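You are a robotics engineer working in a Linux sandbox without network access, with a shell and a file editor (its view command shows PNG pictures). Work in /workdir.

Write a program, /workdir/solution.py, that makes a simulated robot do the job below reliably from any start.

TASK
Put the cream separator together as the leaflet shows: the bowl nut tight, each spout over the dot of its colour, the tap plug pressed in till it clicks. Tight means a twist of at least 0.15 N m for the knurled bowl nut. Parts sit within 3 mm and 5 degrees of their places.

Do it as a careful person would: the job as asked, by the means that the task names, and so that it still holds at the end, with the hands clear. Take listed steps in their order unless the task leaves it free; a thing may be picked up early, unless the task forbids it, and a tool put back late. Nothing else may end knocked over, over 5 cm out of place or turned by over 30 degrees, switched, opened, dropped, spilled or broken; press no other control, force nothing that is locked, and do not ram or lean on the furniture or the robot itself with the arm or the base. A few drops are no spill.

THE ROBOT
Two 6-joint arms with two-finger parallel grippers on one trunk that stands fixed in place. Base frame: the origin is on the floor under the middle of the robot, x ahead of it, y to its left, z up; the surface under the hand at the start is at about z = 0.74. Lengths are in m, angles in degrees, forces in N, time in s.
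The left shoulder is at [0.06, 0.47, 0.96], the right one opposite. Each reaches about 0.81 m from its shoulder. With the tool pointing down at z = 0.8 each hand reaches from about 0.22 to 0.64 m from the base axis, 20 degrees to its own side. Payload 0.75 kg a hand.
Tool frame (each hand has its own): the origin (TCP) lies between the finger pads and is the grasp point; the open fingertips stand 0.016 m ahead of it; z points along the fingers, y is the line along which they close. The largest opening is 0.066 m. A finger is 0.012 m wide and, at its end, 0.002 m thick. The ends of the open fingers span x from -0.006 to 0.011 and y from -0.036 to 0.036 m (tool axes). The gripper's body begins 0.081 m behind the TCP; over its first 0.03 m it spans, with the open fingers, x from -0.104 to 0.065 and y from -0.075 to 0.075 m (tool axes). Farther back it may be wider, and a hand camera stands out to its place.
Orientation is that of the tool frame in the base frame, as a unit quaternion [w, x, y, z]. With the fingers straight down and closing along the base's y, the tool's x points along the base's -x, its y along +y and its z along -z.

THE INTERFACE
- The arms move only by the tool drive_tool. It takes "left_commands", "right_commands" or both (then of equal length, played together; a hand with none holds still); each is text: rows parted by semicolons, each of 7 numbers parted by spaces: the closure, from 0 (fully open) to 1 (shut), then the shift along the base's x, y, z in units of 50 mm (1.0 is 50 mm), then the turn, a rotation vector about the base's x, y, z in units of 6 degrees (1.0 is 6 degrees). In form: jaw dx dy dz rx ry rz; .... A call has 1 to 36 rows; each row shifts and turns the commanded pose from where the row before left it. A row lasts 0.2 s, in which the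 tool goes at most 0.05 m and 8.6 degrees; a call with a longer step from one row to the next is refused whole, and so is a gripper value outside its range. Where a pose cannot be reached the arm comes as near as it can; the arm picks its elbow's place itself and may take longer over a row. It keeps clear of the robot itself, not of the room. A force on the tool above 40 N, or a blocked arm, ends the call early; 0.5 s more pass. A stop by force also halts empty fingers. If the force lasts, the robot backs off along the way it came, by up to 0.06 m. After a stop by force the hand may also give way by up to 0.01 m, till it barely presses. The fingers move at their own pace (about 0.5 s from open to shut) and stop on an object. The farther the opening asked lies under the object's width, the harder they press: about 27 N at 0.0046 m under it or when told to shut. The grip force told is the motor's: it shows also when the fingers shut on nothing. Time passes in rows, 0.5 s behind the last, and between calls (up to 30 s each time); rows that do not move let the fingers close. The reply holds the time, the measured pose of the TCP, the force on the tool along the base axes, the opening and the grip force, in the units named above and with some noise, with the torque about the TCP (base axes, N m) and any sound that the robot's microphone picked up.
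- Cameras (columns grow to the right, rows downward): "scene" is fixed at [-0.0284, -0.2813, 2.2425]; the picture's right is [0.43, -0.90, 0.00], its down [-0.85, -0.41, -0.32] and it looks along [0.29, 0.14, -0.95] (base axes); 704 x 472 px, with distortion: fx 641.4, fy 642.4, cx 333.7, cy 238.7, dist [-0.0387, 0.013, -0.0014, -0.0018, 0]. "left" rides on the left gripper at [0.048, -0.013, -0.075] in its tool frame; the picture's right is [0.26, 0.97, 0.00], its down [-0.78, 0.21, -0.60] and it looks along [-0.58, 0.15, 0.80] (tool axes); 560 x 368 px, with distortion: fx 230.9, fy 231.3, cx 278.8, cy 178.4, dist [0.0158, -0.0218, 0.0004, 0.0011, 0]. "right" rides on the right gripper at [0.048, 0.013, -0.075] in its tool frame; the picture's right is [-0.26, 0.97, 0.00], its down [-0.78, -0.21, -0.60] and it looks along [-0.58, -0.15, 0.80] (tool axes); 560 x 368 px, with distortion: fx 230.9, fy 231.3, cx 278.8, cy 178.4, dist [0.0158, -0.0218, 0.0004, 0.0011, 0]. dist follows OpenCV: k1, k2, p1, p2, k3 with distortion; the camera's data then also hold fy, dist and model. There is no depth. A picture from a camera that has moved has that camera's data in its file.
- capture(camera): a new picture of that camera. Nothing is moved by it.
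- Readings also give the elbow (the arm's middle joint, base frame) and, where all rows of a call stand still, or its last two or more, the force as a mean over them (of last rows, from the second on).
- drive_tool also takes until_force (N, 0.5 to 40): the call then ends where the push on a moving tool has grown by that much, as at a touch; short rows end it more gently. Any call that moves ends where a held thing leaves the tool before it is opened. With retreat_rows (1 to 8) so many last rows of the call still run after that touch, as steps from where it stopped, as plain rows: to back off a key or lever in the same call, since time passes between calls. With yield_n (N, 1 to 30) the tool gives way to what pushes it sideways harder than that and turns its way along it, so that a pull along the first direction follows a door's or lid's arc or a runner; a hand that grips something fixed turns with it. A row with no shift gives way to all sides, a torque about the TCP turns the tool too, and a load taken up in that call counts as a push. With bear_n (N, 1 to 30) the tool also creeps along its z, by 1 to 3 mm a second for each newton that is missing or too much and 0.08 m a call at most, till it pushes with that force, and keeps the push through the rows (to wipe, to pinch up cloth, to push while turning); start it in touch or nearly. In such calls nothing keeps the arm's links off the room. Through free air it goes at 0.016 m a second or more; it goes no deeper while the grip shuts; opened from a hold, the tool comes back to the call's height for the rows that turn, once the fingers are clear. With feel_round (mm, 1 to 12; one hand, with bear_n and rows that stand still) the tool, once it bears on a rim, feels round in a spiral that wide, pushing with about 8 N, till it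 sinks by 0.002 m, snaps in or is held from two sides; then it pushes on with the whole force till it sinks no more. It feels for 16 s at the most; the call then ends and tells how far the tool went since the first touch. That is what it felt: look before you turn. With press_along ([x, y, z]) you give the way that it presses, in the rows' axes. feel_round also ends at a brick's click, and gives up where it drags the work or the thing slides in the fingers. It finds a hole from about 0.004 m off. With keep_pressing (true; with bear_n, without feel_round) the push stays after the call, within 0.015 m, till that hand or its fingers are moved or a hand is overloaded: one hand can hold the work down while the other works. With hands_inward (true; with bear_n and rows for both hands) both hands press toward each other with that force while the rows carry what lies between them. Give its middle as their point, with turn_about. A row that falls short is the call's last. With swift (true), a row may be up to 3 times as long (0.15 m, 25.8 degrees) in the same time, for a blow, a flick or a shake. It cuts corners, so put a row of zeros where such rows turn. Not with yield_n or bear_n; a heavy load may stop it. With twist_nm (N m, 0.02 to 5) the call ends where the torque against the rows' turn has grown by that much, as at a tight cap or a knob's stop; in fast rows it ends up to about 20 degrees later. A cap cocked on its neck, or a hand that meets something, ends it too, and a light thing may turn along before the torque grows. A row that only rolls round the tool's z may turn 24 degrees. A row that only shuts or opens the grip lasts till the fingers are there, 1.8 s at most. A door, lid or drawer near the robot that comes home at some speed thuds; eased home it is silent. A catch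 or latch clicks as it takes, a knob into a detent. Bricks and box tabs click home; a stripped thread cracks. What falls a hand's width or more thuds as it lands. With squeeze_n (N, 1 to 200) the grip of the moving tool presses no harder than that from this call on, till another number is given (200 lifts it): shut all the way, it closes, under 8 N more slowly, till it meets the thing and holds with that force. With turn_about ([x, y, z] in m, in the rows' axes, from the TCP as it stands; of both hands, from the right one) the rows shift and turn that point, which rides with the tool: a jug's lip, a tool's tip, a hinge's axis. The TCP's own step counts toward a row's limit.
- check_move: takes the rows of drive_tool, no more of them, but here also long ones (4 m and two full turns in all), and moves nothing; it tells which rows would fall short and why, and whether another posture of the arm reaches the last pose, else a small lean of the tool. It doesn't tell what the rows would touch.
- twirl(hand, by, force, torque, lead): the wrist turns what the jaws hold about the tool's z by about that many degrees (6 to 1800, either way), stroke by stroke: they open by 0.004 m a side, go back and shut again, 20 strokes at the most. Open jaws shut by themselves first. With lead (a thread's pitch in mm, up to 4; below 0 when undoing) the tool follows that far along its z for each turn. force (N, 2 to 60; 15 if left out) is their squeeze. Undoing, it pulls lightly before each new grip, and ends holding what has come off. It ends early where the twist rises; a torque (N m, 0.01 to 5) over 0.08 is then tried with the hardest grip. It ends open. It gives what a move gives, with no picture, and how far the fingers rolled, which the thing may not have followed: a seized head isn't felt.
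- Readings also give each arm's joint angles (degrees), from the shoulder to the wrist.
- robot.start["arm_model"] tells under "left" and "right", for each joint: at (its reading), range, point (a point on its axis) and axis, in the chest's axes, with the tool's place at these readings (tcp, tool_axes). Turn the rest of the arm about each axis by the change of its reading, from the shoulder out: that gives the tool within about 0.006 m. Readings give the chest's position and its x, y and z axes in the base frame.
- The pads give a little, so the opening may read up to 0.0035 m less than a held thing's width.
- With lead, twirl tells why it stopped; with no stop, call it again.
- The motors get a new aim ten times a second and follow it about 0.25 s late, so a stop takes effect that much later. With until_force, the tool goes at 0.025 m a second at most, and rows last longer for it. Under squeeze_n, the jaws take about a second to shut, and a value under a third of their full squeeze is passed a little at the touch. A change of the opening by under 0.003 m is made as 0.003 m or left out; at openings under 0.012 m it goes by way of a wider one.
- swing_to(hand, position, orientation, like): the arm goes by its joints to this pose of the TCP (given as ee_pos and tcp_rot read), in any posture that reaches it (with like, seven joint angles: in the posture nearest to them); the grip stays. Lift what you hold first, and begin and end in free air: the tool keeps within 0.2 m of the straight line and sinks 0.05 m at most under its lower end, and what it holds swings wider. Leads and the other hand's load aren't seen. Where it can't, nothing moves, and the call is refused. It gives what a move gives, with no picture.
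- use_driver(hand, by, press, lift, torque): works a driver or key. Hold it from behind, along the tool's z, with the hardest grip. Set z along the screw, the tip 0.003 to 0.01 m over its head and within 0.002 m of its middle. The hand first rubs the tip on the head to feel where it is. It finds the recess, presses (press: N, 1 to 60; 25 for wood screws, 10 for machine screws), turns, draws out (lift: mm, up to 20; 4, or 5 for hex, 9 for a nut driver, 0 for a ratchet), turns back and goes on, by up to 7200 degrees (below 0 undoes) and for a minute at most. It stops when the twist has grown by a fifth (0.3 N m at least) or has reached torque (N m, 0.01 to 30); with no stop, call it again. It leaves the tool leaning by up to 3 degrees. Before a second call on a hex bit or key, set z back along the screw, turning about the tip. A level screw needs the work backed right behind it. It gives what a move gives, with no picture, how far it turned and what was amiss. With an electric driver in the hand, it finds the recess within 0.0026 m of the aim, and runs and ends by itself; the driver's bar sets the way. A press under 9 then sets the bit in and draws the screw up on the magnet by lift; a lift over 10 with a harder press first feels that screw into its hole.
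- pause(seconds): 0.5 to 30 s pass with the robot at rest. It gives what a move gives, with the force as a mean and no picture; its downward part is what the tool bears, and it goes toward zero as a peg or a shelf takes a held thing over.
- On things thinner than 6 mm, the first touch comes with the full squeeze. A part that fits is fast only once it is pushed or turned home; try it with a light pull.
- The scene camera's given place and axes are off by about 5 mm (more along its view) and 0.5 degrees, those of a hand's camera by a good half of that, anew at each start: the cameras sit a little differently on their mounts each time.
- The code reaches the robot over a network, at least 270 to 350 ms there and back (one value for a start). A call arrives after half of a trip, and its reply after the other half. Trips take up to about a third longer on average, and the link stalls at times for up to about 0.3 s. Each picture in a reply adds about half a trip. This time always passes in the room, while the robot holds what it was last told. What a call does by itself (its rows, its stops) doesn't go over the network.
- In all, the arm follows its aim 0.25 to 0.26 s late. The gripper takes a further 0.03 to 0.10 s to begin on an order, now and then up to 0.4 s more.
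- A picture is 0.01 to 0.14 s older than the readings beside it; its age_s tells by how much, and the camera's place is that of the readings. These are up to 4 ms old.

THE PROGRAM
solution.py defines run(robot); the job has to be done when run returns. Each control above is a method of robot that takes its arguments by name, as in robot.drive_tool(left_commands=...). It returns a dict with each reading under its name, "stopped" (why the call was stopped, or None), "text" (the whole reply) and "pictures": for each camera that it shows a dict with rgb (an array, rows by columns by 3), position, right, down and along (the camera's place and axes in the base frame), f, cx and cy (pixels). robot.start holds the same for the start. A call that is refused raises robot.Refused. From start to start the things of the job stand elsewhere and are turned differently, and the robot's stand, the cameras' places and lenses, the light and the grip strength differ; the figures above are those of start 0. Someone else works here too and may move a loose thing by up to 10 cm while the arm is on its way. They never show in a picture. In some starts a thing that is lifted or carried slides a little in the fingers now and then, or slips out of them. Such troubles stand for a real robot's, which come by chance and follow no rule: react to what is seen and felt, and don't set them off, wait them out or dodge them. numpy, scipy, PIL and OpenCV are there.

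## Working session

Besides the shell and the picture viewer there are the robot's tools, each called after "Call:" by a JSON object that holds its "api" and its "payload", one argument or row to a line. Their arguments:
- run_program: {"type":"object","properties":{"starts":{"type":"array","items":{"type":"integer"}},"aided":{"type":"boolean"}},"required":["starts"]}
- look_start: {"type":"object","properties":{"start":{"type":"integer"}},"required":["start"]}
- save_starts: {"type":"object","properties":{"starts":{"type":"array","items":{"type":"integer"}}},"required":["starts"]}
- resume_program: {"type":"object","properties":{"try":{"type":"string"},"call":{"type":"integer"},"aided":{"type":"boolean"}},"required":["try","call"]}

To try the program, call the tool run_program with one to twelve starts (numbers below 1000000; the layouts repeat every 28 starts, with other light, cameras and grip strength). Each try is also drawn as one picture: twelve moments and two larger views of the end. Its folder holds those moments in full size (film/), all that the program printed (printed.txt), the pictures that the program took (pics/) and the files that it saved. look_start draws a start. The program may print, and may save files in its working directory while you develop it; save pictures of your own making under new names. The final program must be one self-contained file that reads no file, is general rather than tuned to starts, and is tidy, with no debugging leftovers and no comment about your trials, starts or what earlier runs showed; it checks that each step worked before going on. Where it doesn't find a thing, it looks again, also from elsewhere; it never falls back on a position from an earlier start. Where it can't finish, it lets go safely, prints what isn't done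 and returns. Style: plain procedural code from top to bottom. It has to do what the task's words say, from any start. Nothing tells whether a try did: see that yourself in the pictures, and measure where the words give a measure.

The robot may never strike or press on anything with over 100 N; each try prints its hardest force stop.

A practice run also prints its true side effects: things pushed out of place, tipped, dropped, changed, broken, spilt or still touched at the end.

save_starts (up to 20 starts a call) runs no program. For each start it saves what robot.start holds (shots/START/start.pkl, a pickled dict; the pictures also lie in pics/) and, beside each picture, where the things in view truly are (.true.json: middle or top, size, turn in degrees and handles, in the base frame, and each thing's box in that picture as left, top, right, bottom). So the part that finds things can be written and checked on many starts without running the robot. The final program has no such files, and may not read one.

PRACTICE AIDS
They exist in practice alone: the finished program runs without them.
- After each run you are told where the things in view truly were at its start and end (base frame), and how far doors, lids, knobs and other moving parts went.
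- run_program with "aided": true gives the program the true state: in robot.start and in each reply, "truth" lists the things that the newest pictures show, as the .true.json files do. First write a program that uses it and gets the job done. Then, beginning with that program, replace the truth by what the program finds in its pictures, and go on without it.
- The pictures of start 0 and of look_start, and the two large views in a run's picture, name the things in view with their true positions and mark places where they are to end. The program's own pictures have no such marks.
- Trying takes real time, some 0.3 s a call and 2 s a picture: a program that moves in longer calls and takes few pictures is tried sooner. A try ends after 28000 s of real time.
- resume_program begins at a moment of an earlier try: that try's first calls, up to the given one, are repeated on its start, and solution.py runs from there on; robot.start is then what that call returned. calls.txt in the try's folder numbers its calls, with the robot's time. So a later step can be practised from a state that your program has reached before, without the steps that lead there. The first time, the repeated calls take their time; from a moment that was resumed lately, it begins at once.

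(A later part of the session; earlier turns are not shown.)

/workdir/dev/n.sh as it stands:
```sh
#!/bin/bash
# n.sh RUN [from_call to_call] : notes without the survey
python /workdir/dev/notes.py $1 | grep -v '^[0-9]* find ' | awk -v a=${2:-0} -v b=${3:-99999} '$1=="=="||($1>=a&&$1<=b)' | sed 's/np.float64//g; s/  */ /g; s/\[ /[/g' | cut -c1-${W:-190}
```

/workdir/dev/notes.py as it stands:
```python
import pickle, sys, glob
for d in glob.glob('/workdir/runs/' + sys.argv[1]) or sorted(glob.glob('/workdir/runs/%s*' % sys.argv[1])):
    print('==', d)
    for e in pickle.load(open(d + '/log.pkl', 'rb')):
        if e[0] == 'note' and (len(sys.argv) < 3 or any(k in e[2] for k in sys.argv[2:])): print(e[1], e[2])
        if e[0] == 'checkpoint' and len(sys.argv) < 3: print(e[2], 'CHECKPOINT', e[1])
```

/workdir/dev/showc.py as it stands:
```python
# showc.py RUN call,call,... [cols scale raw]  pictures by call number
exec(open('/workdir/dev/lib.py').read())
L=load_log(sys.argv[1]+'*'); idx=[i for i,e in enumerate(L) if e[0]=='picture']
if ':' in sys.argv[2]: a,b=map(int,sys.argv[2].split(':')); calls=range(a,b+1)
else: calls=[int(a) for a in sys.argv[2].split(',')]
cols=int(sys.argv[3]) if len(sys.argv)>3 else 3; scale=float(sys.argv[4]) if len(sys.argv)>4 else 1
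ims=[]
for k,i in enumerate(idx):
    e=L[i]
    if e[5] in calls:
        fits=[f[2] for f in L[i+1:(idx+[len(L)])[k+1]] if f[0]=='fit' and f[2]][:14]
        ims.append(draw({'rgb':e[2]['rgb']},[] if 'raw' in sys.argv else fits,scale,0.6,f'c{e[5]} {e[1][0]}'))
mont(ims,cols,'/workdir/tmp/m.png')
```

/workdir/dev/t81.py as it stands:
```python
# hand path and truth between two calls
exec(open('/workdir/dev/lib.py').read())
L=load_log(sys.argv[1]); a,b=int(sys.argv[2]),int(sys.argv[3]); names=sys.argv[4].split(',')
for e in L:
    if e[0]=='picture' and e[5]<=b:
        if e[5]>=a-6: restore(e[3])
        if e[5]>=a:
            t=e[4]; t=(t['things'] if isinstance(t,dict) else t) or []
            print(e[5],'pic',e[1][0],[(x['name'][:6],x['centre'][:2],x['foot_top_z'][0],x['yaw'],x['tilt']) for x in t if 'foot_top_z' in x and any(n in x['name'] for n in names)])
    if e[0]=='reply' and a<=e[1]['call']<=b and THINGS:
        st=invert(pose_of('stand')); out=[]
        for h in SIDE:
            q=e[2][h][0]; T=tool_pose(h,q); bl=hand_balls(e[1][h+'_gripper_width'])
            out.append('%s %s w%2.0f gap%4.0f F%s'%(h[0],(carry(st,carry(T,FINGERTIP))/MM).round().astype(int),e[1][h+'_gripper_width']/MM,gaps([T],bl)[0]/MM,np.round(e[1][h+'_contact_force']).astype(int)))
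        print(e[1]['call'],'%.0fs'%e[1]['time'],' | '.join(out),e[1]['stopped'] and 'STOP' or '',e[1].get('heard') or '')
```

```bash
cd /workdir; W=190 dev/n.sh 034_start64 276 400 | grep -v "^[0-9]* \(post\|down to\|pipe\|CHECK\|take look\|sight\|watch\|closed\|search\|plug ways\)" | head -n 42; OMP_NUM_THREADS=1 python3 dev/t81.py 034_start64 235 305 spout,tank,chamber | grep pic | cut -c1-230
```

```text
== /workdir/runs/034_start64
276 inspect l tank 0.64 [0.67, 0.8, 0.85, 0.72, None, None] [1.5 0.7 0.4 0. ]
277 turned blue spout [1.1 -0.5 0.4 1.1]
278 turned yellow spout [1. 0.4 0.3 4.8]
278 turn spout yellow spout right 4.78 0.00 3.81 2.36
280 turned yellow spout [0.7 0.3 0.3 4.9]
283 turned yellow spout [0.6 0.2 0.3 3. ]
285 turned yellow spout [0.4 0.2 0.2 -8.5]
288 inspect l tank None [0.71, 0.85, 0.84, 0.89, None, None] [0.8 -0.1 0.2 0. ]
291 inspect r tank 0.73 [None, None, None, None, None, None] [13.8 6.5 15.2 0. ]
291 TROUBLE true_up () a cup has jumped out of its seat 
296 inspect l tank None [0.69, 0.85, 0.86, 0.89, None, None] [0.5 -0. 0.2 0. ]
297 inspect r tank 0.73 [None, None, None, None, None, 0.48] [13.8 6.7 15.1 0. ]
298 turned blue spout [1.1 -0.4 0.6 7.8]
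298 inspect l blue spout 0.87 [0.72, 0.85, 0.9, None, 0.79, None] [1.1 -0.4 0.6 7.8]
300 turned yellow spout [1. -0.1 0.6 -7.6]
300 inspect l yellow spout 0.81 [None, 0.79, 0.88, None, 0.76, None] [1. -0.1 0.6 -7.6]
301 inspect l chamber 0.90 [None, 0.79, 0.82, None, 0.78, None] [1.1 0.4 0.6 0. ]
302 inspect l tank None [None, 0.8, 0.82, 0.88, None, None] [0.4 0. 0.6 0. ]
303 inspect r tank 0.73 [None, None, None, None, None, 0.48] [13.5 6.6 15.1 0. ]
303 MEND from tank
304 inspect l tank None [None, 0.82, 0.82, 0.89, None, None] [0.4 0. 0.6 0. ]
305 inspect r tank 0.74 [None, None, None, None, None, 0.47] [13.5 6.9 15.2 0. ]
305 plan tank right 35 0.63
324 inspect l tank 0.69 [None, 0.81, 0.78, 0.67, None] [1.6 1.5 0.6 0. ]
326 inspect l plug 0.86 [None, None, 0.85, None, None, 0.77] [1.1 0.9 0.8 0. ]
328 turned blue spout [1. -0.2 0.4 7.5]
330 turned yellow spout [0.6 0.1 0.5 -10.5]
330 turn spout blue spout left 7.49 0.00 3.81 2.14
332 turned blue spout [0.3 -0.4 0.4 7.7]
335 turned blue spout [1. -0.3 0.3 3.9]
337 turned blue spout [1.5 -0.3 0.3 -0.2]
341 inspect l tank 0.73 [None, None, 0.88, None, None, 0.74] [1.6 0.8 0.1 0. ]
343 turned blue spout [1. -0.3 0.4 -0.9]
344 turned yellow spout [0.9 0.3 0.5 -17.4]
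344 turn spout yellow spout right -17.45 0.00 -3.81 2.79
346 turned yellow spout [0.9 0.3 0.5 -17.6]
349 turned yellow spout [1.4 0.3 0.5 -2.1]
354 inspect l tank None [0.55, None, None, None, None, None] [0.1 -0. 0.2 0. ]
356 inspect r tank None [None, None, None, None, None, None] [0.1 -0. 0.2 0. ]
356 TROUBLE true_up () a cup has jumped out of its seat 
361 inspect l tank None [0.56, None, None, None, None, None] [0.1 0. 0.2 0. ]
235 pic r [('skim m', [0.437, -0.123], 0.829, 124.0, 0), ('cream ', [0.436, -0.175], 0.879, -126.0, 0), ('float ', [0.455, -0.149], 0.913, 132.0, 0), ('milk t', [0.455, -0.148], 0.951, -159.0, 0)]
244 pic l [('skim m', [0.444, -0.12], 0.829, 110.0, 0), ('cream ', [0.427, -0.169], 0.879, -144.0, 0), ('float ', [0.453, -0.151], 0.913, 100.0, 0), ('milk t', [0.453, -0.152], 0.951, 158.0, 0)]
246 pic r [('skim m', [0.444, -0.12], 0.829, 110.0, 0), ('cream ', [0.427, -0.169], 0.879, -144.0, 0), ('float ', [0.453, -0.151], 0.913, 100.0, 0), ('milk t', [0.453, -0.152], 0.951, 158.0, 0)]
247 pic l [('skim m', [0.444, -0.12], 0.829, 110.0, 0), ('cream ', [0.427, -0.169], 0.879, -144.0, 0), ('float ', [0.453, -0.151], 0.913, 100.0, 0), ('milk t', [0.453, -0.152], 0.951, 158.0, 0)]
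248 pic r [('skim m', [0.444, -0.12], 0.829, 110.0, 0), ('cream ', [0.427, -0.169], 0.879, -144.0, 0), ('float ', [0.453, -0.151], 0.913, 100.0, 0), ('milk t', [0.453, -0.152], 0.951, 158.0, 0)]
251 pic l [('skim m', [0.444, -0.12], 0.829, 110.0, 0), ('cream ', [0.427, -0.169], 0.879, -144.0, 0), ('float ', [0.453, -0.151], 0.913, 100.0, 0), ('milk t', [0.453, -0.152], 0.951, 158.0, 0)]
252 pic l [('skim m', [0.444, -0.12], 0.829, 110.0, 0), ('cream ', [0.427, -0.169], 0.879, -144.0, 0), ('float ', [0.453, -0.151], 0.913, 100.0, 0), ('milk t', [0.453, -0.152], 0.951, 158.0, 0)]
254 pic r [('skim m', [0.444, -0.12], 0.829, 110.0, 0), ('cream ', [0.427, -0.169], 0.879, -144.0, 0), ('float ', [0.453, -0.151], 0.913, 100.0, 0), ('milk t', [0.453, -0.152], 0.951, 158.0, 0)]
256 pic l [('skim m', [0.444, -0.12], 0.829, 110.0, 0), ('cream ', [0.427, -0.169], 0.879, -144.0, 0), ('float ', [0.453, -0.151], 0.913, 100.0, 0), ('milk t', [0.453, -0.152], 0.951, 158.0, 0)]
259 pic l [('skim m', [0.437, -0.123], 0.829, 122.0, 0), ('cream ', [0.431, -0.174], 0.879, -134.0, 0), ('float ', [0.453, -0.151], 0.913, 110.0, 0), ('milk t', [0.452, -0.151], 0.951, 168.0, 0)]
261 pic l [('skim m', [0.435, -0.124], 0.829, 127.0, 0), ('cream ', [0.433, -0.175], 0.879, -130.0, 0), ('float ', [0.453, -0.15], 0.913, 114.0, 0), ('milk t', [0.452, -0.151], 0.951, 172.0, 0)]
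265 pic l [('skim m', [0.435, -0.125], 0.829, 127.0, 0), ('cream ', [0.433, -0.175], 0.879, -130.0, 0), ('float ', [0.453, -0.15], 0.913, 114.0, 0), ('milk t', [0.452, -0.151], 0.951, 172.0, 0)]
267 pic l [('skim m', [0.435, -0.125], 0.829, 127.0, 0), ('cream ', [0.433, -0.175], 0.879, -130.0, 0), ('float ', [0.453, -0.15], 0.913, 114.0, 0), ('milk t', [0.452, -0.151], 0.951, 172.0, 0)]
268 pic r [('skim m', [0.435, -0.125], 0.829, 127.0, 0), ('cream ', [0.433, -0.175], 0.879, -130.0, 0), ('float ', [0.453, -0.15], 0.913, 114.0, 0), ('milk t', [0.452, -0.151], 0.951, 172.0, 0)]
270 pic r [('skim m', [0.435, -0.125], 0.829, 127.0, 0), ('cream ', [0.433, -0.175], 0.879, -130.0, 0), ('float ', [0.453, -0.15], 0.913, 114.0, 0), ('milk t', [0.452, -0.151], 0.951, 172.0, 0)]
273 pic r [('skim m', [0.435, -0.125], 0.829, 127.0, 0), ('cream ', [0.435, -0.177], 0.879, -126.0, 0), ('float ', [0.454, -0.151], 0.913, 117.0, 0), ('milk t', [0.453, -0.152], 0.951, 175.0, 0)]
276 pic l [('skim m', [0.437, -0.124], 0.829, 126.0, 0), ('cream ', [0.439, -0.177], 0.879, -121.0, 0), ('float ', [0.457, -0.149], 0.913, 122.0, 0), ('milk t', [0.457, -0.15], 0.951, 179.0, 0)]
277 pic l [('skim m', [0.437, -0.124], 0.829, 126.0, 0), ('cream ', [0.439, -0.177], 0.879, -121.0, 0), ('float ', [0.457, -0.149], 0.913, 122.0, 0), ('milk t', [0.457, -0.15], 0.951, 179.0, 0)]
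278 pic r [('skim m', [0.437, -0.124], 0.829, 126.0, 0), ('cream ', [0.439, -0.177], 0.879, -121.0, 0), ('float ', [0.457, -0.149], 0.913, 122.0, 0), ('milk t', [0.457, -0.15], 0.951, 179.0, 0)]
280 pic r [('skim m', [0.437, -0.124], 0.829, 126.0, 0), ('cream ', [0.439, -0.177], 0.879, -121.0, 0), ('float ', [0.457, -0.149], 0.913, 122.0, 0), ('milk t', [0.457, -0.15], 0.951, 179.0, 0)]
283 pic r [('skim m', [0.437, -0.124], 0.829, 126.0, 0), ('cream ', [0.438, -0.176], 0.879, -122.0, 0), ('float ', [0.456, -0.149], 0.913, 121.0, 0), ('milk t', [0.456, -0.15], 0.951, 178.0, 0)]
285 pic r [('skim m', [0.433, -0.126], 0.829, 132.0, 0), ('cream ', [0.433, -0.173], 0.879, -134.0, 0), ('float ', [0.455, -0.151], 0.913, 102.0, 0), ('milk t', [0.453, -0.152], 0.928, 152.0, 15)]
288 pic l [('skim m', [0.433, -0.126], 0.829, 132.0, 0), ('cream ', [0.433, -0.174], 0.879, -134.0, 0), ('float ', [0.455, -0.151], 0.913, 102.0, 0), ('milk t', [0.453, -0.152], 0.928, 152.0, 15)]
291 pic r [('skim m', [0.433, -0.126], 0.829, 132.0, 0), ('cream ', [0.433, -0.174], 0.879, -134.0, 0), ('float ', [0.455, -0.151], 0.913, 102.0, 0), ('milk t', [0.453, -0.152], 0.928, 152.0, 15)]
292 pic l [('skim m', [0.433, -0.126], 0.829, 132.0, 0), ('cream ', [0.433, -0.174], 0.879, -134.0, 0), ('float ', [0.455, -0.151], 0.913, 102.0, 0), ('milk t', [0.453, -0.152], 0.928, 152.0, 15)]
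293 pic r [('skim m', [0.433, -0.126], 0.829, 132.0, 0), ('cream ', [0.433, -0.174], 0.879, -134.0, 0), ('float ', [0.455, -0.151], 0.913, 102.0, 0), ('milk t', [0.453, -0.152], 0.928, 152.0, 15)]
296 pic l [('skim m', [0.433, -0.126], 0.829, 132.0, 0), ('cream ', [0.433, -0.174], 0.879, -134.0, 0), ('float ', [0.455, -0.151], 0.913, 102.0, 0), ('milk t', [0.453, -0.152], 0.928, 152.0, 15)]
297 pic r [('skim m', [0.433, -0.126], 0.829, 132.0, 0), ('cream ', [0.433, -0.174], 0.879, -134.0, 0), ('float ', [0.455, -0.151], 0.913, 102.0, 0), ('milk t', [0.453, -0.152], 0.928, 152.0, 15)]
298 pic l [('skim m', [0.433, -0.126], 0.829, 132.0, 0), ('cream ', [0.433, -0.174], 0.879, -134.0, 0), ('float ', [0.455, -0.151], 0.913, 102.0, 0), ('milk t', [0.453, -0.152], 0.928, 152.0, 15)]
300 pic l [('skim m', [0.433, -0.126], 0.829, 132.0, 0), ('cream ', [0.433, -0.174], 0.879, -134.0, 0), ('float ', [0.455, -0.151], 0.913, 102.0, 0), ('milk t', [0.453, -0.152], 0.928, 152.0, 15)]
301 pic l [('skim m', [0.433, -0.126], 0.829, 132.0, 0), ('cream ', [0.433, -0.174], 0.879, -134.0, 0), ('float ', [0.455, -0.151], 0.913, 102.0, 0), ('milk t', [0.453, -0.152], 0.928, 152.0, 15)]
302 pic l [('skim m', [0.433, -0.126], 0.829, 132.0, 0), ('cream ', [0.433, -0.174], 0.879, -134.0, 0), ('float ', [0.455, -0.151], 0.913, 102.0, 0), ('milk t', [0.453, -0.152], 0.928, 152.0, 15)]
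303 pic r [('skim m', [0.433, -0.126], 0.829, 132.0, 0), ('cream ', [0.433, -0.174], 0.879, -134.0, 0), ('float ', [0.455, -0.151], 0.913, 102.0, 0), ('milk t', [0.453, -0.152], 0.928, 152.0, 15)]
304 pic l [('skim m', [0.433, -0.126], 0.829, 132.0, 0), ('cream ', [0.433, -0.174], 0.879, -134.0, 0), ('float ', [0.455, -0.151], 0.913, 102.0, 0), ('milk t', [0.453, -0.152], 0.928, 152.0, 15)]
305 pic r [('skim m', [0.433, -0.126], 0.829, 132.0, 0), ('cream ', [0.433, -0.174], 0.879, -134.0, 0), ('float ', [0.455, -0.151], 0.913, 102.0, 0), ('milk t', [0.453, -0.152], 0.928, 152.0, 15)]
```

```bash
cd /workdir; W=170 dev/n.sh 034_start55 0 330 | grep -v "^[0-9]* \(post\|down to\|pipe\|CHECK\|watch\|closed\|search\|plug ways\|turned\|find \|leaflet\)" | head -n 64
```

```text
== /workdir/runs/034_start55
26 dots 0.00 4.02
26 plug score 0.89 [275. -100. 749.7] [0.9 -0.4 0.1]
26 relay plug right 90 0 1.92 ((0.8836327228334561), 'r', 50) [329.6 -364.6 746.3]
28 take look plug 0.62 [-1.1 4. -0.4 0.7 1.4 -5.3]
30 take look plug 0.61 [-0.1 -0.1 0.2 -0.2 -0.5 0.2]
34 soft close 23.70 7.60
37 sight plug 0.73 moved [-1.6 -3.2 0.1 -11. 2.5 -1.7] [0.71] w 22.90
37 put back plug 1 1.11
38 TROUBLE lay_out_plug () stopped in row 6 (right hand): the held thing left the tool; the commanded pose is now the measured one 
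47 plug score 0.72 [330.5 -129. 903.2] [0.8 -0.5 0.1]
50 plug score 0.70 [215. -100. 749.7] [0.3 1. 0.1]
50 found plug [204.4 -139.5 746.3]
50 relay plug right 82 4 3.10 ((1.0072092653670404), 'r', 50) [309.1 -400. 746.3]
52 take look plug None [15.1 3. 0. 0. 0. 18.8]
52 TROUBLE lay_out_plug () a part is no longer where it was 
58 plug score 0.72 [216.8 -95.7 749.7] [-0.1 1. 0.1]
60 plug score 0.69 [216.8 -95.7 749.7] [-0.1 1. 0.1]
62 plug score 0.66 [216.8 -95.7 749.7] [-0.1 1. 0.1]
64 plug score 0.63 [216.8 -95.7 749.7] [-0.1 1. 0.1]
66 plug score 0.60 [216.8 -95.7 749.7] [-0.1 1. 0.1]
68 plug score 0.57 [216.8 -95.7 749.7] [-0.1 1. 0.1]
70 plug score 0.54 [216.8 -95.7 749.7] [-0.1 1. 0.1]
72 plug score 0.51 [216.8 -95.7 749.7] [-0.1 1. 0.1]
74 plug score 0.48 [216.8 -95.7 749.7] [-0.1 1. 0.1]
76 plug score 0.47 [207.5 -57.5 749.7] [0.6 -0.8 0.1]
76 found plug [182.6 -25.1 746.3]
76 relay plug right -76 4 2.68 ((1.007377035551316), 'r', 50) [309.1 -400. 746.3]
78 take look plug None [1.5 1. 0. 0. -0. 12.8]
78 TROUBLE lay_out_plug () a part is no longer where it was 
84 plug score 0.72 [215.6 -50.2 749.7] [0.8 -0.6 0.1]
86 plug score 0.69 [215.6 -50.2 749.7] [0.8 -0.6 0.1]
88 plug score 0.66 [215.6 -50.2 749.7] [0.8 -0.6 0.1]
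91 plug score 0.63 [215.6 -50.2 749.7] [0.8 -0.6 0.1]
93 plug score 0.64 [342.5 -315. 749.7] [1. 0.1 0.1]
93 found plug [302. -320.3 746.3]
93 DONE bring the plug within reach 
93 plan blue spout right 20 0.42
95 take look blue spout 0.68 [-0.2 -0.6 0.1 -0.2 0.1 -0. ]
97 take look blue spout 0.66 [-0. -0.1 0.1 -0.1 0.1 -1.1]
101 sight blue spout 0.68 moved [-0.5 0.1 0.1 -0.5 0.1 -0.2] [None] w 5.60
104 sight blue spout 0.70 moved [-0.1 -0.2 -0.2 0.2 -0.1 -0.3] [None] w 5.60
111 sight blue spout 0.66 moved [-0.1 0.1 0.1 -0.1 0. 0.1] [0.73] w 5.60
117 inspect l blue spout 0.57 [0.62] [4.3 1.6 1. 1.2]
119 inspect r blue spout 0.65 [0.58] [0.9 0.5 0.5 0.7]
119 DONE fit the blue spout [('skim milk ', [0.386, -0.124], [0.829, 0.887], 126.0, 0)]
120 DONE set the spouts over their dots 
120 plan yellow spout right 15 0.93
122 take look yellow spout 0.85 [-0.3 0.4 0.1 -0. 0.2 -0.4]
124 take look yellow spout 0.83 [-0.1 0.2 0.1 0. -0. 0.1]
128 sight yellow spout 0.83 moved [-3.4 -0.3 0.5 -0.1 0.1 -3.6] [None, None] w 5.20
130 sight yellow spout 0.84 moved [-0. 0.3 -0.1 -0.3 -0. -0.1] [None, 0.7] w 5.20
137 sight yellow spout 0.85 moved [-0. 0.1 -0. 0. -0. 0.4] [None, 0.67] w 5.20
150 sight yellow spout 0.85 moved [-0.6 0.8 -0.4 0. -0.5 0.1] [None, 0.7] w 5.20
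163 sight yellow spout 0.85 moved [-0.9 0.9 -0.2 -0.1 -0.6 -0.3] [None, 0.7] w 5.20
177 inspect l yellow spout 0.59 [0.56, 0.68] [1.4 -0.6 1.1 -0.9]
177 DONE fit the yellow spout [('skim milk ', [0.386, -0.124], [0.829, 0.887], 126.0, 0), ('cream spou', [0.386, -0.176], [0.879, 0.921], -127.0, 0)]
180 DONE set the spouts over their dots 
180 plan chamber right 20 0.42
182 take look chamber 0.75 [-0.2 -0.1 0.1 -0. 0.1 0. ]
184 take look chamber 0.77 [0.1 0.1 -0. 0.1 0.1 0. ]
189 sight chamber 0.82 moved [-3.3 -0. 0.6 0.1 -0.1 -0.8] [None, None, None] w 4.80
191 sight chamber 0.79 moved [0. 0. -0. 0.2 -0. 0.6] [None, 0.76, 0.77] w 4.80
194 sight chamber 0.78 moved [0. -0.2 0.1 0.1 -0. 0.2] [None, 0.72, 0.8] w 4.80
```

```bash
cd /workdir; W=170 dev/n.sh 034_start49 95 135 | grep -v "^[0-9]* \(post\|pipe\|CHECK\|search\|plug ways\|turned\)" | head -n 20; W=170 dev/n.sh 034_start50 0 999 | grep -A7 "DONE fit the chamber" | cut -c1-150;  W=170 dev/n.sh 034_start50 0 999 | grep "TROUBLE\|found\|relay\|plan float"
```

```text
== /workdir/runs/034_start49
95 inspect l yellow spout 0.76 [None, 0.77] [0.3 0.3 0.2 0.2]
95 DONE fit the yellow spout [('skim milk ', [0.387, -0.023], [0.829, 0.887], 124.0, 0), ('cream spou', [0.386, -0.076], [0.879, 0.921], -125.0, 0)]
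98 DONE set the spouts over their dots 
98 plan chamber right 30 0.54
100 take look chamber 0.73 [0.4 0.5 -0. -0.1 0. -0. ]
102 take look chamber 0.76 [-0.2 0.2 0. 0. 0. 0. ]
104 closed [-0.3 0.7 0.7] after [-0.3 0.4 0.9] width 5.90 27.00
106 sight chamber 0.72 moved [-3.6 0.7 2.4 -0.6 -0.3 0.2] [None, None, None] w 5.90
108 TROUBLE fit_part ('chamber',) stopped in row 7 (right hand): the held thing left the tool; the commanded pose is now the measured one 
116 inspect l yellow spout 0.72 [None, 0.8] [1.2 0.5 0.2 0.1]
145 DONE fit the chamber [('skim milk ', [0.387, -0.074], [0.829, 0.887], 125.0, 0), ('cream spou', [0.388, -0.126], [0.879, 0.921], -124.0, 0), ('flo
145 CHECKPOINT 5 fit the chamber
145 plan float left 35 3.47
147 take look float None [0. 0. 0. 0. 0. 0.]
147 TROUBLE fit_part ('float',) a part is no longer where it was 
151 post left 39 12
154 inspect l chamber 0.59 [None, 0.66, 0.7] [0.2 0.6 0.3 0. ]
157 search float left [374. 415.5 1015.6]
37 found blue spout [320.7 -257. 738.6]
37 relay plug right -100 0 1.71 ((0.895732277381249), 'r', 50) [390.4 -395.4 746.3]
145 plan float left 35 3.47
147 TROUBLE fit_part ('float',) a part is no longer where it was 
157 found float [380.8 444.8 747.2]
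157 plan float left 35 3.16
168 TROUBLE fit_part ('float',) the arm cannot reach there 
182 plan float left 35 2.98
187 TROUBLE fit_part ('float',) a part is no longer where it was 
197 found float [389.4 440. 747.8]
197 plan float left 35 3.39
```

```bash
cd /workdir; W=170 dev/n.sh 034_start55 194 480 | grep -v "^[0-9]* \(post\|down to\|pipe\|CHECK\|watch\|closed\|search\|plug ways\|turned\|find \|leaflet\|plug score\)" | head -n 60; python3 dev/showc.py 034_start49 106,109,110,116 4 0.8 raw
```

```text
== /workdir/runs/034_start55
194 sight chamber 0.78 moved [0. -0.2 0.1 0.1 -0. 0.2] [None, 0.72, 0.8] w 4.80
200 inspect l chamber 0.95 [0.56, 0.71, 0.74] [0.7 0.7 0.5 0. ]
200 DONE fit the chamber [('skim milk ', [0.387, -0.124], [0.829, 0.887], 126.0, 0), ('cream spou', [0.388, -0.176], [0.879, 0.921], -126.0, 0), ('float cham', [0.406, -0
200 relay float left 50 1 6.82 ((1.7057809489922044), 'r', 0) [270. -220. 740.]
203 take look float 0.60 [0.1 -1.6 0.6 -0.8 0.2 0. ]
205 take look float 0.64 [0.2 0.9 0.6 -0.1 0. 0. ]
209 sight float 0.77 moved [0.6 0. -1.9 0.6 1.1 0.4] [0.71, None, None, 0.95] w 12.60
209 put back float 4 0.77
216 TROUBLE fit_part ('float',) no hand can bring it home 
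223 inspect l chamber 0.63 [None, 0.68, 0.78] [0.7 -0.1 1.4 0. ]
223 relay float left 50 1 6.50 ((1.708150874703327), 'r', 0) [270. -220. 740.]
226 take look float 0.78 [1.6 -0.7 0.8 -0.4 0. 0. ]
228 take look float 0.80 [-0.2 0.8 0.4 0.1 0.1 -0. ]
234 sight float 0.86 moved [0.2 -0.1 -0.6 2. 0.4 1.7] [0.59, None, None, None] w 12.60
234 put back float 4 0.72
241 TROUBLE fit_part ('float',) no hand can bring it home 
248 inspect l chamber 0.58 [None, 0.69, 0.73] [0.4 0. 1.5 0. ]
248 relay float left 50 1 6.50 ((1.7014526734282676), 'r', 0) [270. -220. 740.]
251 take look float 0.77 [0.9 -0.8 0.6 -0.2 0. 0. ]
253 take look float 0.77 [-0.2 0.4 0.3 -0. 0.1 0. ]
257 sight float 0.87 moved [0. -0.2 -0.8 -1.2 0.3 -1.4] [0.56, None, None, None] w 12.60
257 put back float 4 0.79
264 TROUBLE fit_part ('float',) no hand can bring it home 
271 inspect l chamber 0.62 [None, 0.7, 0.8] [0.5 -0. 1.4 0. ]
271 relay float left 50 1 6.50 ((1.705634687452878), 'r', 0) [270. -220. 740.]
274 take look float 0.75 [0.6 -3.3 0.6 -0.2 0.2 0. ]
276 take look float 0.79 [-0.2 0.5 0.3 0. 0.1 0. ]
280 sight float 0.81 moved [-0.1 -0.2 -0.7 2.1 -0.1 1.4] [0.56, None, None, None] w 12.60
280 put back float 4 0.69
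287 TROUBLE fit_part ('float',) no hand can bring it home 
294 inspect l chamber 0.64 [None, 0.7, 0.74] [0.6 -0.2 1.3 0. ]
294 relay float left 50 1 6.50 ((1.7075723251335602), 'r', 0) [270. -220. 740.]
297 take look float 0.78 [1.2 -2. 0.4 -0.2 0.1 0. ]
299 take look float 0.79 [-0.1 0.1 0.1 -0. -0. -0. ]
303 sight float 0.81 moved [-0.2 -0.1 -0.6 -1.8 0.5 -1.2] [0.56, None, None, None] w 12.60
303 put back float 4 0.77
310 TROUBLE fit_part ('float',) no hand can bring it home 
317 inspect l chamber 0.58 [None, 0.72, 0.75] [0.5 -0. 1.4 0. ]
317 relay float left 50 1 6.50 ((1.7072408897937708), 'r', 0) [270. -220. 740.]
320 take look float 0.76 [1.6 -1.5 0.4 -0.2 0.1 0. ]
322 take look float 0.81 [-0.1 0.2 0.1 -0.1 0. 0. ]
326 sight float 0.86 moved [0.2 -0.1 -0.7 2. 0.2 1.6] [0.58, None, None, None] w 12.60
326 put back float 4 0.70
333 TROUBLE fit_part ('float',) no hand can bring it home 
340 inspect l chamber 0.58 [None, 0.72, 0.76] [0.2 -0.1 1.4 0. ]
340 relay float left 50 1 6.51 ((1.7031028478298973), 'r', 0) [270. -220. 740.]
343 take look float 0.81 [0.9 -0.3 0.4 -0.2 0.1 0. ]
345 take look float 0.80 [-0.1 0.2 0.1 -0.1 0.1 0. ]
349 sight float 0.83 moved [0.1 -0.1 -0.6 -0.4 0.2 -0.3] [0.57, None, None, None] w 12.60
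350 put back float 1 4.52
358 plan float right 0 1.70
362 take look float 0.73 [1.8 -3.3 0.4 0.3 0.2 -0. ]
364 take look float 0.75 [-0. -0.1 0.4 0.4 0.1 -0. ]
368 sight float 0.90 moved [0.4 0. -0.4 0.9 -2.3 -1.3] [0.65, None, None, None] w 12.60
370 sight float 0.84 moved [0.2 -0.1 -0. 0.2 0.7 0.1] [None, None, None, 0.78] w 12.60
375 sight float 0.89 moved [0.1 -0. -0.2 0.3 1. -0.1] [None, None, None, 0.75] w 12.60
381 inspect l float 0.81 [None, 0.86, 0.79, 0.61] [0.8 0.8 3.5 0. ]
381 DONE fit the float [('float cham', [0.406, -0.15], [0.913, 0.959], -129.0, 0), ('milk float', [0.405, -0.149], [0.924, 0.95], -14.0, 0)]
381 plan tank right 25 0.42
```

View /workdir/runs/034_start55/film.png

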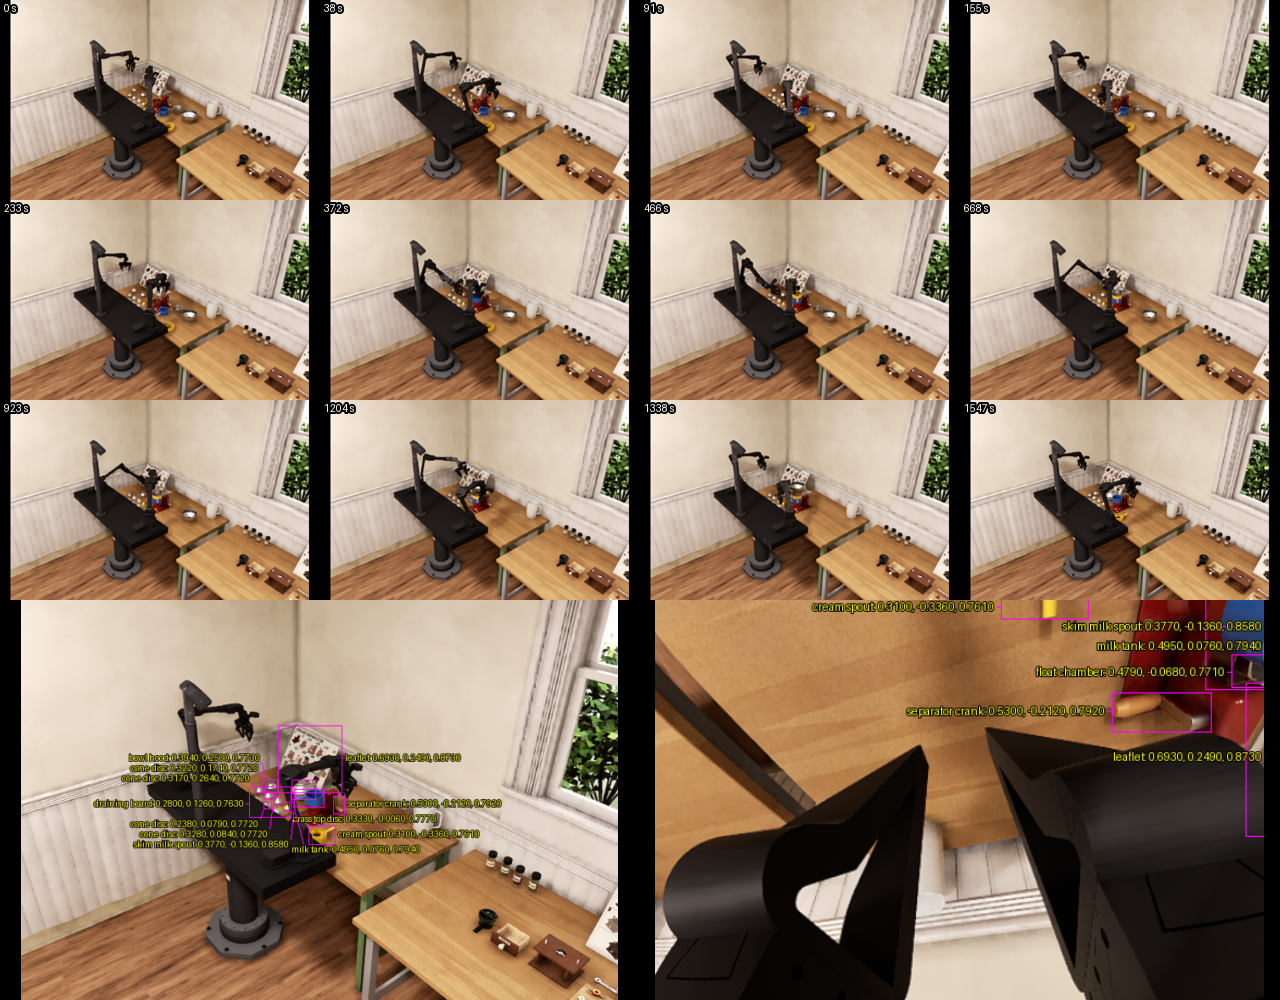

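View /workdir/tmp/m.png

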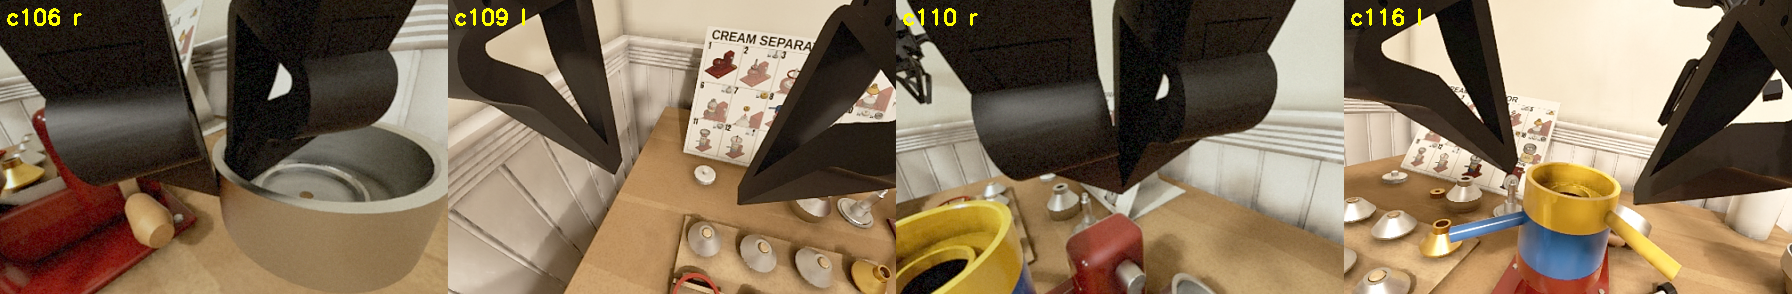

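```bash
cd /workdir; W=190 dev/n.sh 034_start55 381 450 | grep -v "^[0-9]* \(post\|pipe\|CHECK\|closed\|search\|plug ways\|turned\|find \|leaflet\)" | head -n 40; OMP_NUM_THREADS=1 python3 dev/t81.py 034_start55 405 428 spout,tank,chamber,plug | cut -c1-260
```

```text
== /workdir/runs/034_start55
381 inspect l float 0.81 [None, 0.86, 0.79, 0.61] [0.8 0.8 3.5 0. ]
381 DONE fit the float [('float cham', [0.406, -0.15], [0.913, 0.959], -129.0, 0), ('milk float', [0.405, -0.149], [0.924, 0.95], -14.0, 0)]
381 plan tank right 25 0.42
383 take look tank 0.89 [-0.2 -0. 0.1 -0. 0.1 0. ]
385 take look tank 0.90 [-0.1 -0.1 -0. -0. -0. 0. ]
390 sight tank 0.80 moved [-5.4 -0.6 2.8 1.4 0.1 1.6] [None, None, None, None, None] w 3.00
392 sight tank 0.81 moved [0.4 -0.2 0.3 -0.2 0.1 -0.7] [None, None, None, None, None] w 3.00
393 watch l tank 0.65 [None, 0.84, 0.84, 0.65, 0.75] [3.1 29.5 0.5 0. ] [2.3 29.9 0.6 0. ]
395 sight tank 0.83 moved [0. -0. 0. -0.1 0. -0.3] [None, None, None, None, None] w 3.00
396 watch l tank 0.66 [None, 0.85, 0.84, 0.72, None] [1. 10.4 0.3 0. ] [1. 10.8 0.3 0. ]
397 down to 9.50 [-1.5 0.3 9.2] [1.8, 2.0, 3.5]
398 watch l tank 0.64 [None, 0.86, 0.84, 0.74, None] [1.5 9.2 0.2 0. ] [1.1 9.4 0.4 0. ]
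400 watch l tank 0.63 [None, 0.85, 0.82, 0.75, None] [2. 10.1 0.5 0. ] [2.1 10.3 0.5 0. ]
401 down to 9.50 [-1.1 -0.9 7.4] [1.2, 1.6, 2.0]
402 watch l tank 0.74 [None, 0.83, 0.83, 0.74, None] [1.4 7.4 0.3 0. ] [2. 6.9 0.5 0. ]
404 watch l tank 0.66 [None, 0.84, 0.84, 0.73, None] [2.1 9.7 0.4 0. ] [1.9 10.2 0.3 0. ]
405 down to 9.50 [-0.7 -1.4 9.3] [10.9, 8.6, 0.2]
406 watch l tank 0.69 [None, 0.85, 0.84, 0.71, None] [1.6 9.3 0.1 0. ] [1.3 9.1 0.2 0. ]
408 sight tank 0.82 moved [0.2 -0.3 -0.4 -0.5 0.1 -0.3] [None, None, None, None, None] w 3.00
409 watch l tank 0.68 [None, 0.86, 0.85, 0.7, 0.45] [0.9 14.3 0.6 0. ] [1.5 14.2 0.5 0. ]
410 down to 9.50 [0.6 -0.4 8.4] [1.2, 0.7, 2.8]
411 watch l tank 0.65 [None, 0.86, 0.84, 0.75, None] [0.8 8.4 0.1 0. ] [1.4 8. 0.5 0. ]
413 watch l tank 0.65 [None, 0.86, 0.85, 0.7, None] [1.1 12.2 0.3 0. ] [1.1 12.4 0.3 0. ]
414 down to 9.50 [0.9 -0.1 10.9] [9.7, 9.9, 1.9]
415 watch l tank 0.66 [None, 0.88, 0.84, 0.74, None] [0.9 10.9 0.2 0. ] [0.6 11. 0.2 0. ]
419 inspect l tank 0.70 [None, None, 0.81, 0.61, None] [1.4 -0.6 0.2 0. ]
419 DONE fit the tank [('skim milk ', [0.387, -0.124], [0.829, 0.887], 126.0, 0), ('cream spou', [0.388, -0.177], [0.879, 0.921], -126.0, 0), ('milk tank', [0.406, -0.149], [0.951, 1.031], -
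419 plan plug right 60 1.30
421 take look plug None [2.5 -15.4 0. -0. -0. 21.3]
421 TROUBLE fit_part ('plug',) a part is no longer where it was 
426 inspect l tank 0.69 [None, None, 0.76, 0.66, None] [1.4 -1. 0.2 0. ]
428 plug score 0.72 [340.3 -316.1 749.7] [0.9 0.5 0.1]
431 plug score 0.69 [340.3 -316.1 749.7] [0.9 0.5 0.1]
433 plug score 0.66 [340.3 -316.1 749.7] [0.9 0.5 0.1]
435 plug score 0.63 [340.3 -316.1 749.7] [0.9 0.5 0.1]
437 plug score 0.60 [340.3 -316.1 749.7] [0.9 0.5 0.1]
439 plug score 0.57 [340.3 -316.1 749.7] [0.9 0.5 0.1]
441 plug score 0.54 [340.3 -316.1 749.7] [0.9 0.5 0.1]
443 plug score 0.51 [340.3 -316.1 749.7] [0.9 0.5 0.1]
405 1059s l [-94  47 259] w66 gap 191 F[0 2 1] | r [ 17 -78 277] w 3 gap 175 F[11  9  0]  
406 pic l [('skim m', [0.387, -0.124], 0.829, 126.0, 0), ('cream ', [0.388, -0.176], 0.879, -126.0, 0), ('float ', [0.406, -0.15], 0.913, -129.0, 0), ('milk t', [0.406, -0.153], 0.959, -113.0, 0)]
407 1061s l [-94  47 259] w66 gap 191 F[-1  2 -1] | r [ 17 -77 282] w 3 gap 180 F[-1 -1 -9]  
408 pic r [('skim m', [0.387, -0.124], 0.829, 126.0, 0), ('cream ', [0.388, -0.176], 0.879, -126.0, 0), ('float ', [0.406, -0.15], 0.913, -129.0, 0), ('milk t', [0.405, -0.151], 0.964, -113.0, 0)]
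409 pic l [('skim m', [0.387, -0.124], 0.829, 126.0, 0), ('cream ', [0.388, -0.176], 0.879, -126.0, 0), ('float ', [0.406, -0.15], 0.913, -129.0, 0), ('milk t', [0.405, -0.151], 0.964, -113.0, 0)]
410 1064s l [-94  47 258] w66 gap 191 F[0 1 1] | r [ 19 -76 276] w 3 gap 174 F[1 1 3]  
411 pic l [('skim m', [0.387, -0.124], 0.829, 126.0, 0), ('cream ', [0.388, -0.176], 0.879, -126.0, 0), ('float ', [0.406, -0.15], 0.913, -129.0, 0), ('milk t', [0.407, -0.151], 0.958, -113.0, 0)]
412 1066s l [-94  47 258] w66 gap 191 F[0 2 0] | r [ 17 -76 280] w 3 gap 178 F[ 0  1 -9]  
413 pic l [('skim m', [0.387, -0.124], 0.829, 126.0, 0), ('cream ', [0.388, -0.176], 0.879, -126.0, 0), ('float ', [0.406, -0.15], 0.913, -129.0, 0), ('milk t', [0.405, -0.15], 0.962, -113.0, 0)]
414 1068s l [-94  47 258] w66 gap 191 F[0 2 1] | r [ 19 -76 278] w 3 gap 176 F[10 10  2]  
415 pic l [('skim m', [0.387, -0.124], 0.829, 126.0, 0), ('cream ', [0.388, -0.176], 0.879, -126.0, 0), ('float ', [0.406, -0.15], 0.913, -129.0, 0), ('milk t', [0.407, -0.151], 0.96, -113.0, 0)]
416 1070s l [-94  47 258] w66 gap 191 F[1 1 0] | r [ 19 -78 280] w26 gap 176 F[8 6 1]  
417 1073s l [-94  47 258] w66 gap 190 F[0 1 0] | r [ 20 -78 327] w26 gap 219 F[ 1 -1 -7]  
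418 1075s l [-113   65  299] w66 gap 219 F[  4 -14   0] | r [ 20 -78 329] w26 gap 220 F[ 2  0 -5]  
419 pic l [('skim m', [0.387, -0.124], 0.829, 126.0, 0), ('cream ', [0.388, -0.177], 0.879, -126.0, 0), ('float ', [0.406, -0.15], 0.913, -130.0, 0), ('milk t', [0.406, -0.149], 0.951, -114.0, 0)]
420 1084s l [-114   66  301] w66 gap  51 F[  3 -11   0] | r [ -15 -155   59] w40 gap  20 F[3 0 5]  
421 pic r [('skim m', [0.387, -0.124], 0.829, 126.0, 0), ('cream ', [0.388, -0.177], 0.879, -126.0, 0), ('float ', [0.406, -0.15], 0.913, -130.0, 0), ('milk t', [0.406, -0.149], 0.951, -114.0, 0)]
422 pic l [('skim m', [0.387, -0.124], 0.829, 126.0, 0), ('cream ', [0.388, -0.177], 0.879, -126.0, 0), ('float ', [0.406, -0.15], 0.913, -130.0, 0), ('milk t', [0.406, -0.149], 0.951, -114.0, 0)]
423 pic r [('skim m', [0.387, -0.124], 0.829, 126.0, 0), ('cream ', [0.388, -0.177], 0.879, -126.0, 0), ('float ', [0.406, -0.15], 0.913, -130.0, 0), ('milk t', [0.406, -0.149], 0.951, -114.0, 0)]
424 1087s l [-114   66  302] w66 gap  51 F[ 0  2 -1] | r [ -16 -156   58] w40 gap  21 F[2 1 4]  
425 1088s l [-114   66  302] w66 gap  51 F[ 1  1 -1] | r [ -16 -156   58] w40 gap  20 F[ 6  2 -2]  
426 pic l [('skim m', [0.387, -0.124], 0.829, 126.0, 0), ('cream ', [0.388, -0.177], 0.879, -126.0, 0), ('float ', [0.406, -0.15], 0.913, -130.0, 0), ('milk t', [0.406, -0.149], 0.951, -114.0, 0)]
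427 1094s l [-114   66  303] w66 gap  51 F[0 0 0] | r [-133 -280  251] w66 gap 164 F[8 2 3]  
428 pic r [('skim m', [0.387, -0.124], 0.829, 126.0, 0), ('cream ', [0.388, -0.177], 0.879, -126.0, 0), ('float ', [0.406, -0.15], 0.913, -130.0, 0), ('milk t', [0.406, -0.149], 0.951, -114.0, 0)]
```

```bash
cd /workdir; W=170 dev/n.sh 034_start55 443 600 | grep -v "^[0-9]* \(post\|pipe\|CHECK\|closed\|plug ways\|turned\|find \|leaflet\|watch\|plug score\)" | head -n 30; OMP_NUM_THREADS=1 python3 dev/t81.py 034_start55 428 500 tank,plug | grep pic | awk '{k=$0; sub(/^[0-9]+ pic ./,"",k); if (k!=p) print; p=k}' | cut -c1-200 | head; OMP_NUM_THREADS=1 python3 dev/showc.py 034_start55 93,421,428,437 2 1.4; cat src/i_survey.py | sed -n '45,98p'
```

```text
== /workdir/runs/034_start55
443 search plug left [364.8 257.9 1000.1]
445 search plug right [473.7 -430.8 1018.3]
447 search plug right [262.6 -81.7 1022.2]
447 TROUBLE fit_part ('plug',) the plug is nowhere to be seen 
453 inspect l tank 0.62 [None, None, None, None, None] [1.7 -0.7 0.5 0. ]
455 search plug right [254.2 -257. 1008.3]
457 search plug right [270.2 -410.3 1007.4]
459 search plug right [270.5 -262.9 1004.5]
461 search plug right [257.6 -421.7 1007.3]
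463 search plug right [252.4 -92.6 1012.3]
465 search plug right [360.5 -400.4 1007.4]
467 search plug right [265.2 -418.8 1023.9]
467 found plug [164.8 -105.6 746.3]
467 relay plug right -80 3 4.64 ((0.8546559763713955), 'r', 50) [249.6 -264.6 746.3]
469 take look plug None [-13.2 45.5 0. 0. -0. -29.1]
469 TROUBLE fit_part ('plug',) a part is no longer where it was 
476 inspect l tank 0.62 [None, None, 0.77, None, None] [1. -0.4 0.4 0. ]
478 search plug right [254.8 -80.6 1015.2]
480 search plug right [263.2 -269.5 1021.1]
482 search plug left [265.9 88. 1010.5]
485 search plug right [253. 32. 1016.1]
485 found plug [194.6 -142.9 746.3]
485 relay plug right 76 4 4.86 ((0.9214252998618211), 'r', 50) [229.1 -300. 746.3]
487 take look plug None [25.5 -12.6 0. 0. -0. 18.7]
487 TROUBLE fit_part ('plug',) a part is no longer where it was 
495 inspect l tank 0.69 [None, None, None, None, None] [10.4 -24.8 19.9 0. ]
497 inspect r tank None [None, None, None, None, None] [10.4 -24.8 19.9 0. ]
499 inspect l blue spout 0.83 [0.58, 0.48, None, None, None] [0.7 0.1 0.6 28.8]
501 inspect l yellow spout 0.51 [None, 0.72, 0.54, None, None] [1.6 -1.7 1.9 2.8]
428 pic r [('milk t', [0.406, -0.149], 0.951, -114.0, 0)]
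439 pic r [('milk t', [0.406, -0.149], 0.951, -114.0, 0), ('tap pl', [0.216, -0.072], 0.74, 122.0, 180)]
445 pic r [('milk t', [0.406, -0.149], 0.951, -114.0, 0)]
453 pic l [('milk t', [0.406, -0.149], 0.951, -114.0, 0), ('tap pl', [0.216, -0.072], 0.74, 122.0, 180)]
455 pic r [('milk t', [0.406, -0.149], 0.951, -114.0, 0)]
457 pic r [('milk t', [0.406, -0.149], 0.951, -114.0, 0), ('tap pl', [0.216, -0.072], 0.74, 122.0, 180)]
459 pic r [('milk t', [0.406, -0.149], 0.951, -114.0, 0)]
463 pic r [('milk t', [0.406, -0.149], 0.951, -114.0, 0), ('tap pl', [0.216, -0.072], 0.74, 122.0, 180)]
465 pic r [('milk t', [0.406, -0.149], 0.951, -114.0, 0)]
469 pic r [('milk t', [0.406, -0.149], 0.951, -114.0, 0), ('tap pl', [0.216, -0.072], 0.74, 122.0, 180)]
        chances *= 1 - 0.8 * shown
    return False


def find_dots(views):
    """Turns the stand's frame to where its two coloured dots show."""
    yaws, votes = np.arange(-180, 180, 0.25) * DEG, 0
    patch = np.array([[x, y, 0] for x in range(-9, 10, 2) for y in range(-9, 10, 2) if np.hypot(x, y) < 9.3]) * MM
    for view in witnesses(views, 'stand'):
        let_wander(view['hand'], view['q'])
        fit = fit_pose(view, 'stand')
        for name in DOTS if fit and fit['quality'] > 0.5 else ():
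            points = np.concatenate([carry(fit['T'], (DOTS[name] + patch) @ about_z(yaw).T) for yaw in yaws])
            shares = pixel_values(tint_map(view, TINT[name]), project(view, points)).reshape(len(yaws), -1).mean(1)
            middles = carry(fit['T'], [about_z(yaw) @ DOTS[name] for yaw in yaws])
            votes += (shares * uncovered(view, 'stand', middles) * ~blocked('stand', fit['T'], middles)) ** 4
    demand(np.max(votes) > 0.3, 'the dots are nowhere to be seen')
    note('dots', float(yaws[np.argmax(votes)] / DEG), float(np.max(votes)))  #dbg
    THINGS['stand']['T'] = THINGS['stand']['T'] @ frame(R=about_z(yaws[np.argmax(votes)]))


def find_all(views):
    """Finds first what is plain to see and then, where that leaves room, the rest."""
    for name in SEARCH_ORDER + ['plug']:
        believe(name, frame([0.43, 0, TABLE]), np.zeros(6), kind='disc' if name in DISCS else name)
        THINGS[name]['lost'] = True
    demand(find(views, 'stand', 0.45) or search('stand', views), 'the stand is nowhere to be seen')
    find_leaflet(views)
    for least, name in itertools.product((0.6, 0.5), SEARCH_ORDER):
        if not known(name):
            find(views, name, least)
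            note('find', name, least, known(name), pose_of(name)[:3, 3] / MM)  #dbg


def survey():
    """Photographs the whole table with both hands and finds every part. A second time, it looks from other places."""
    views, aside = [], jitter() * bool(THINGS)
    for hand in ('right', 'left'):
        park(other_hand(hand))
        for x, y, tilt in SURVEY:
            travel(hand, frame([x, y * SIDE[hand], 1.0] + aside, leaning(0, tilt * DEG)))
            views.append(photograph(hand))
    forget_things()
    learn_table_colour(views)
    find_all(views)
    for name in SEARCH_ORDER:
        if not known(name) and name != 'holder':
            demand(search(name, views), 'the %s is nowhere to be seen' % name)
    find_dots(views)
    find_leaflet(views)
    note_rack()
    demand(find_plug(views, 0.7) or search('plug', views), 'the plug is nowhere to be seen')
```

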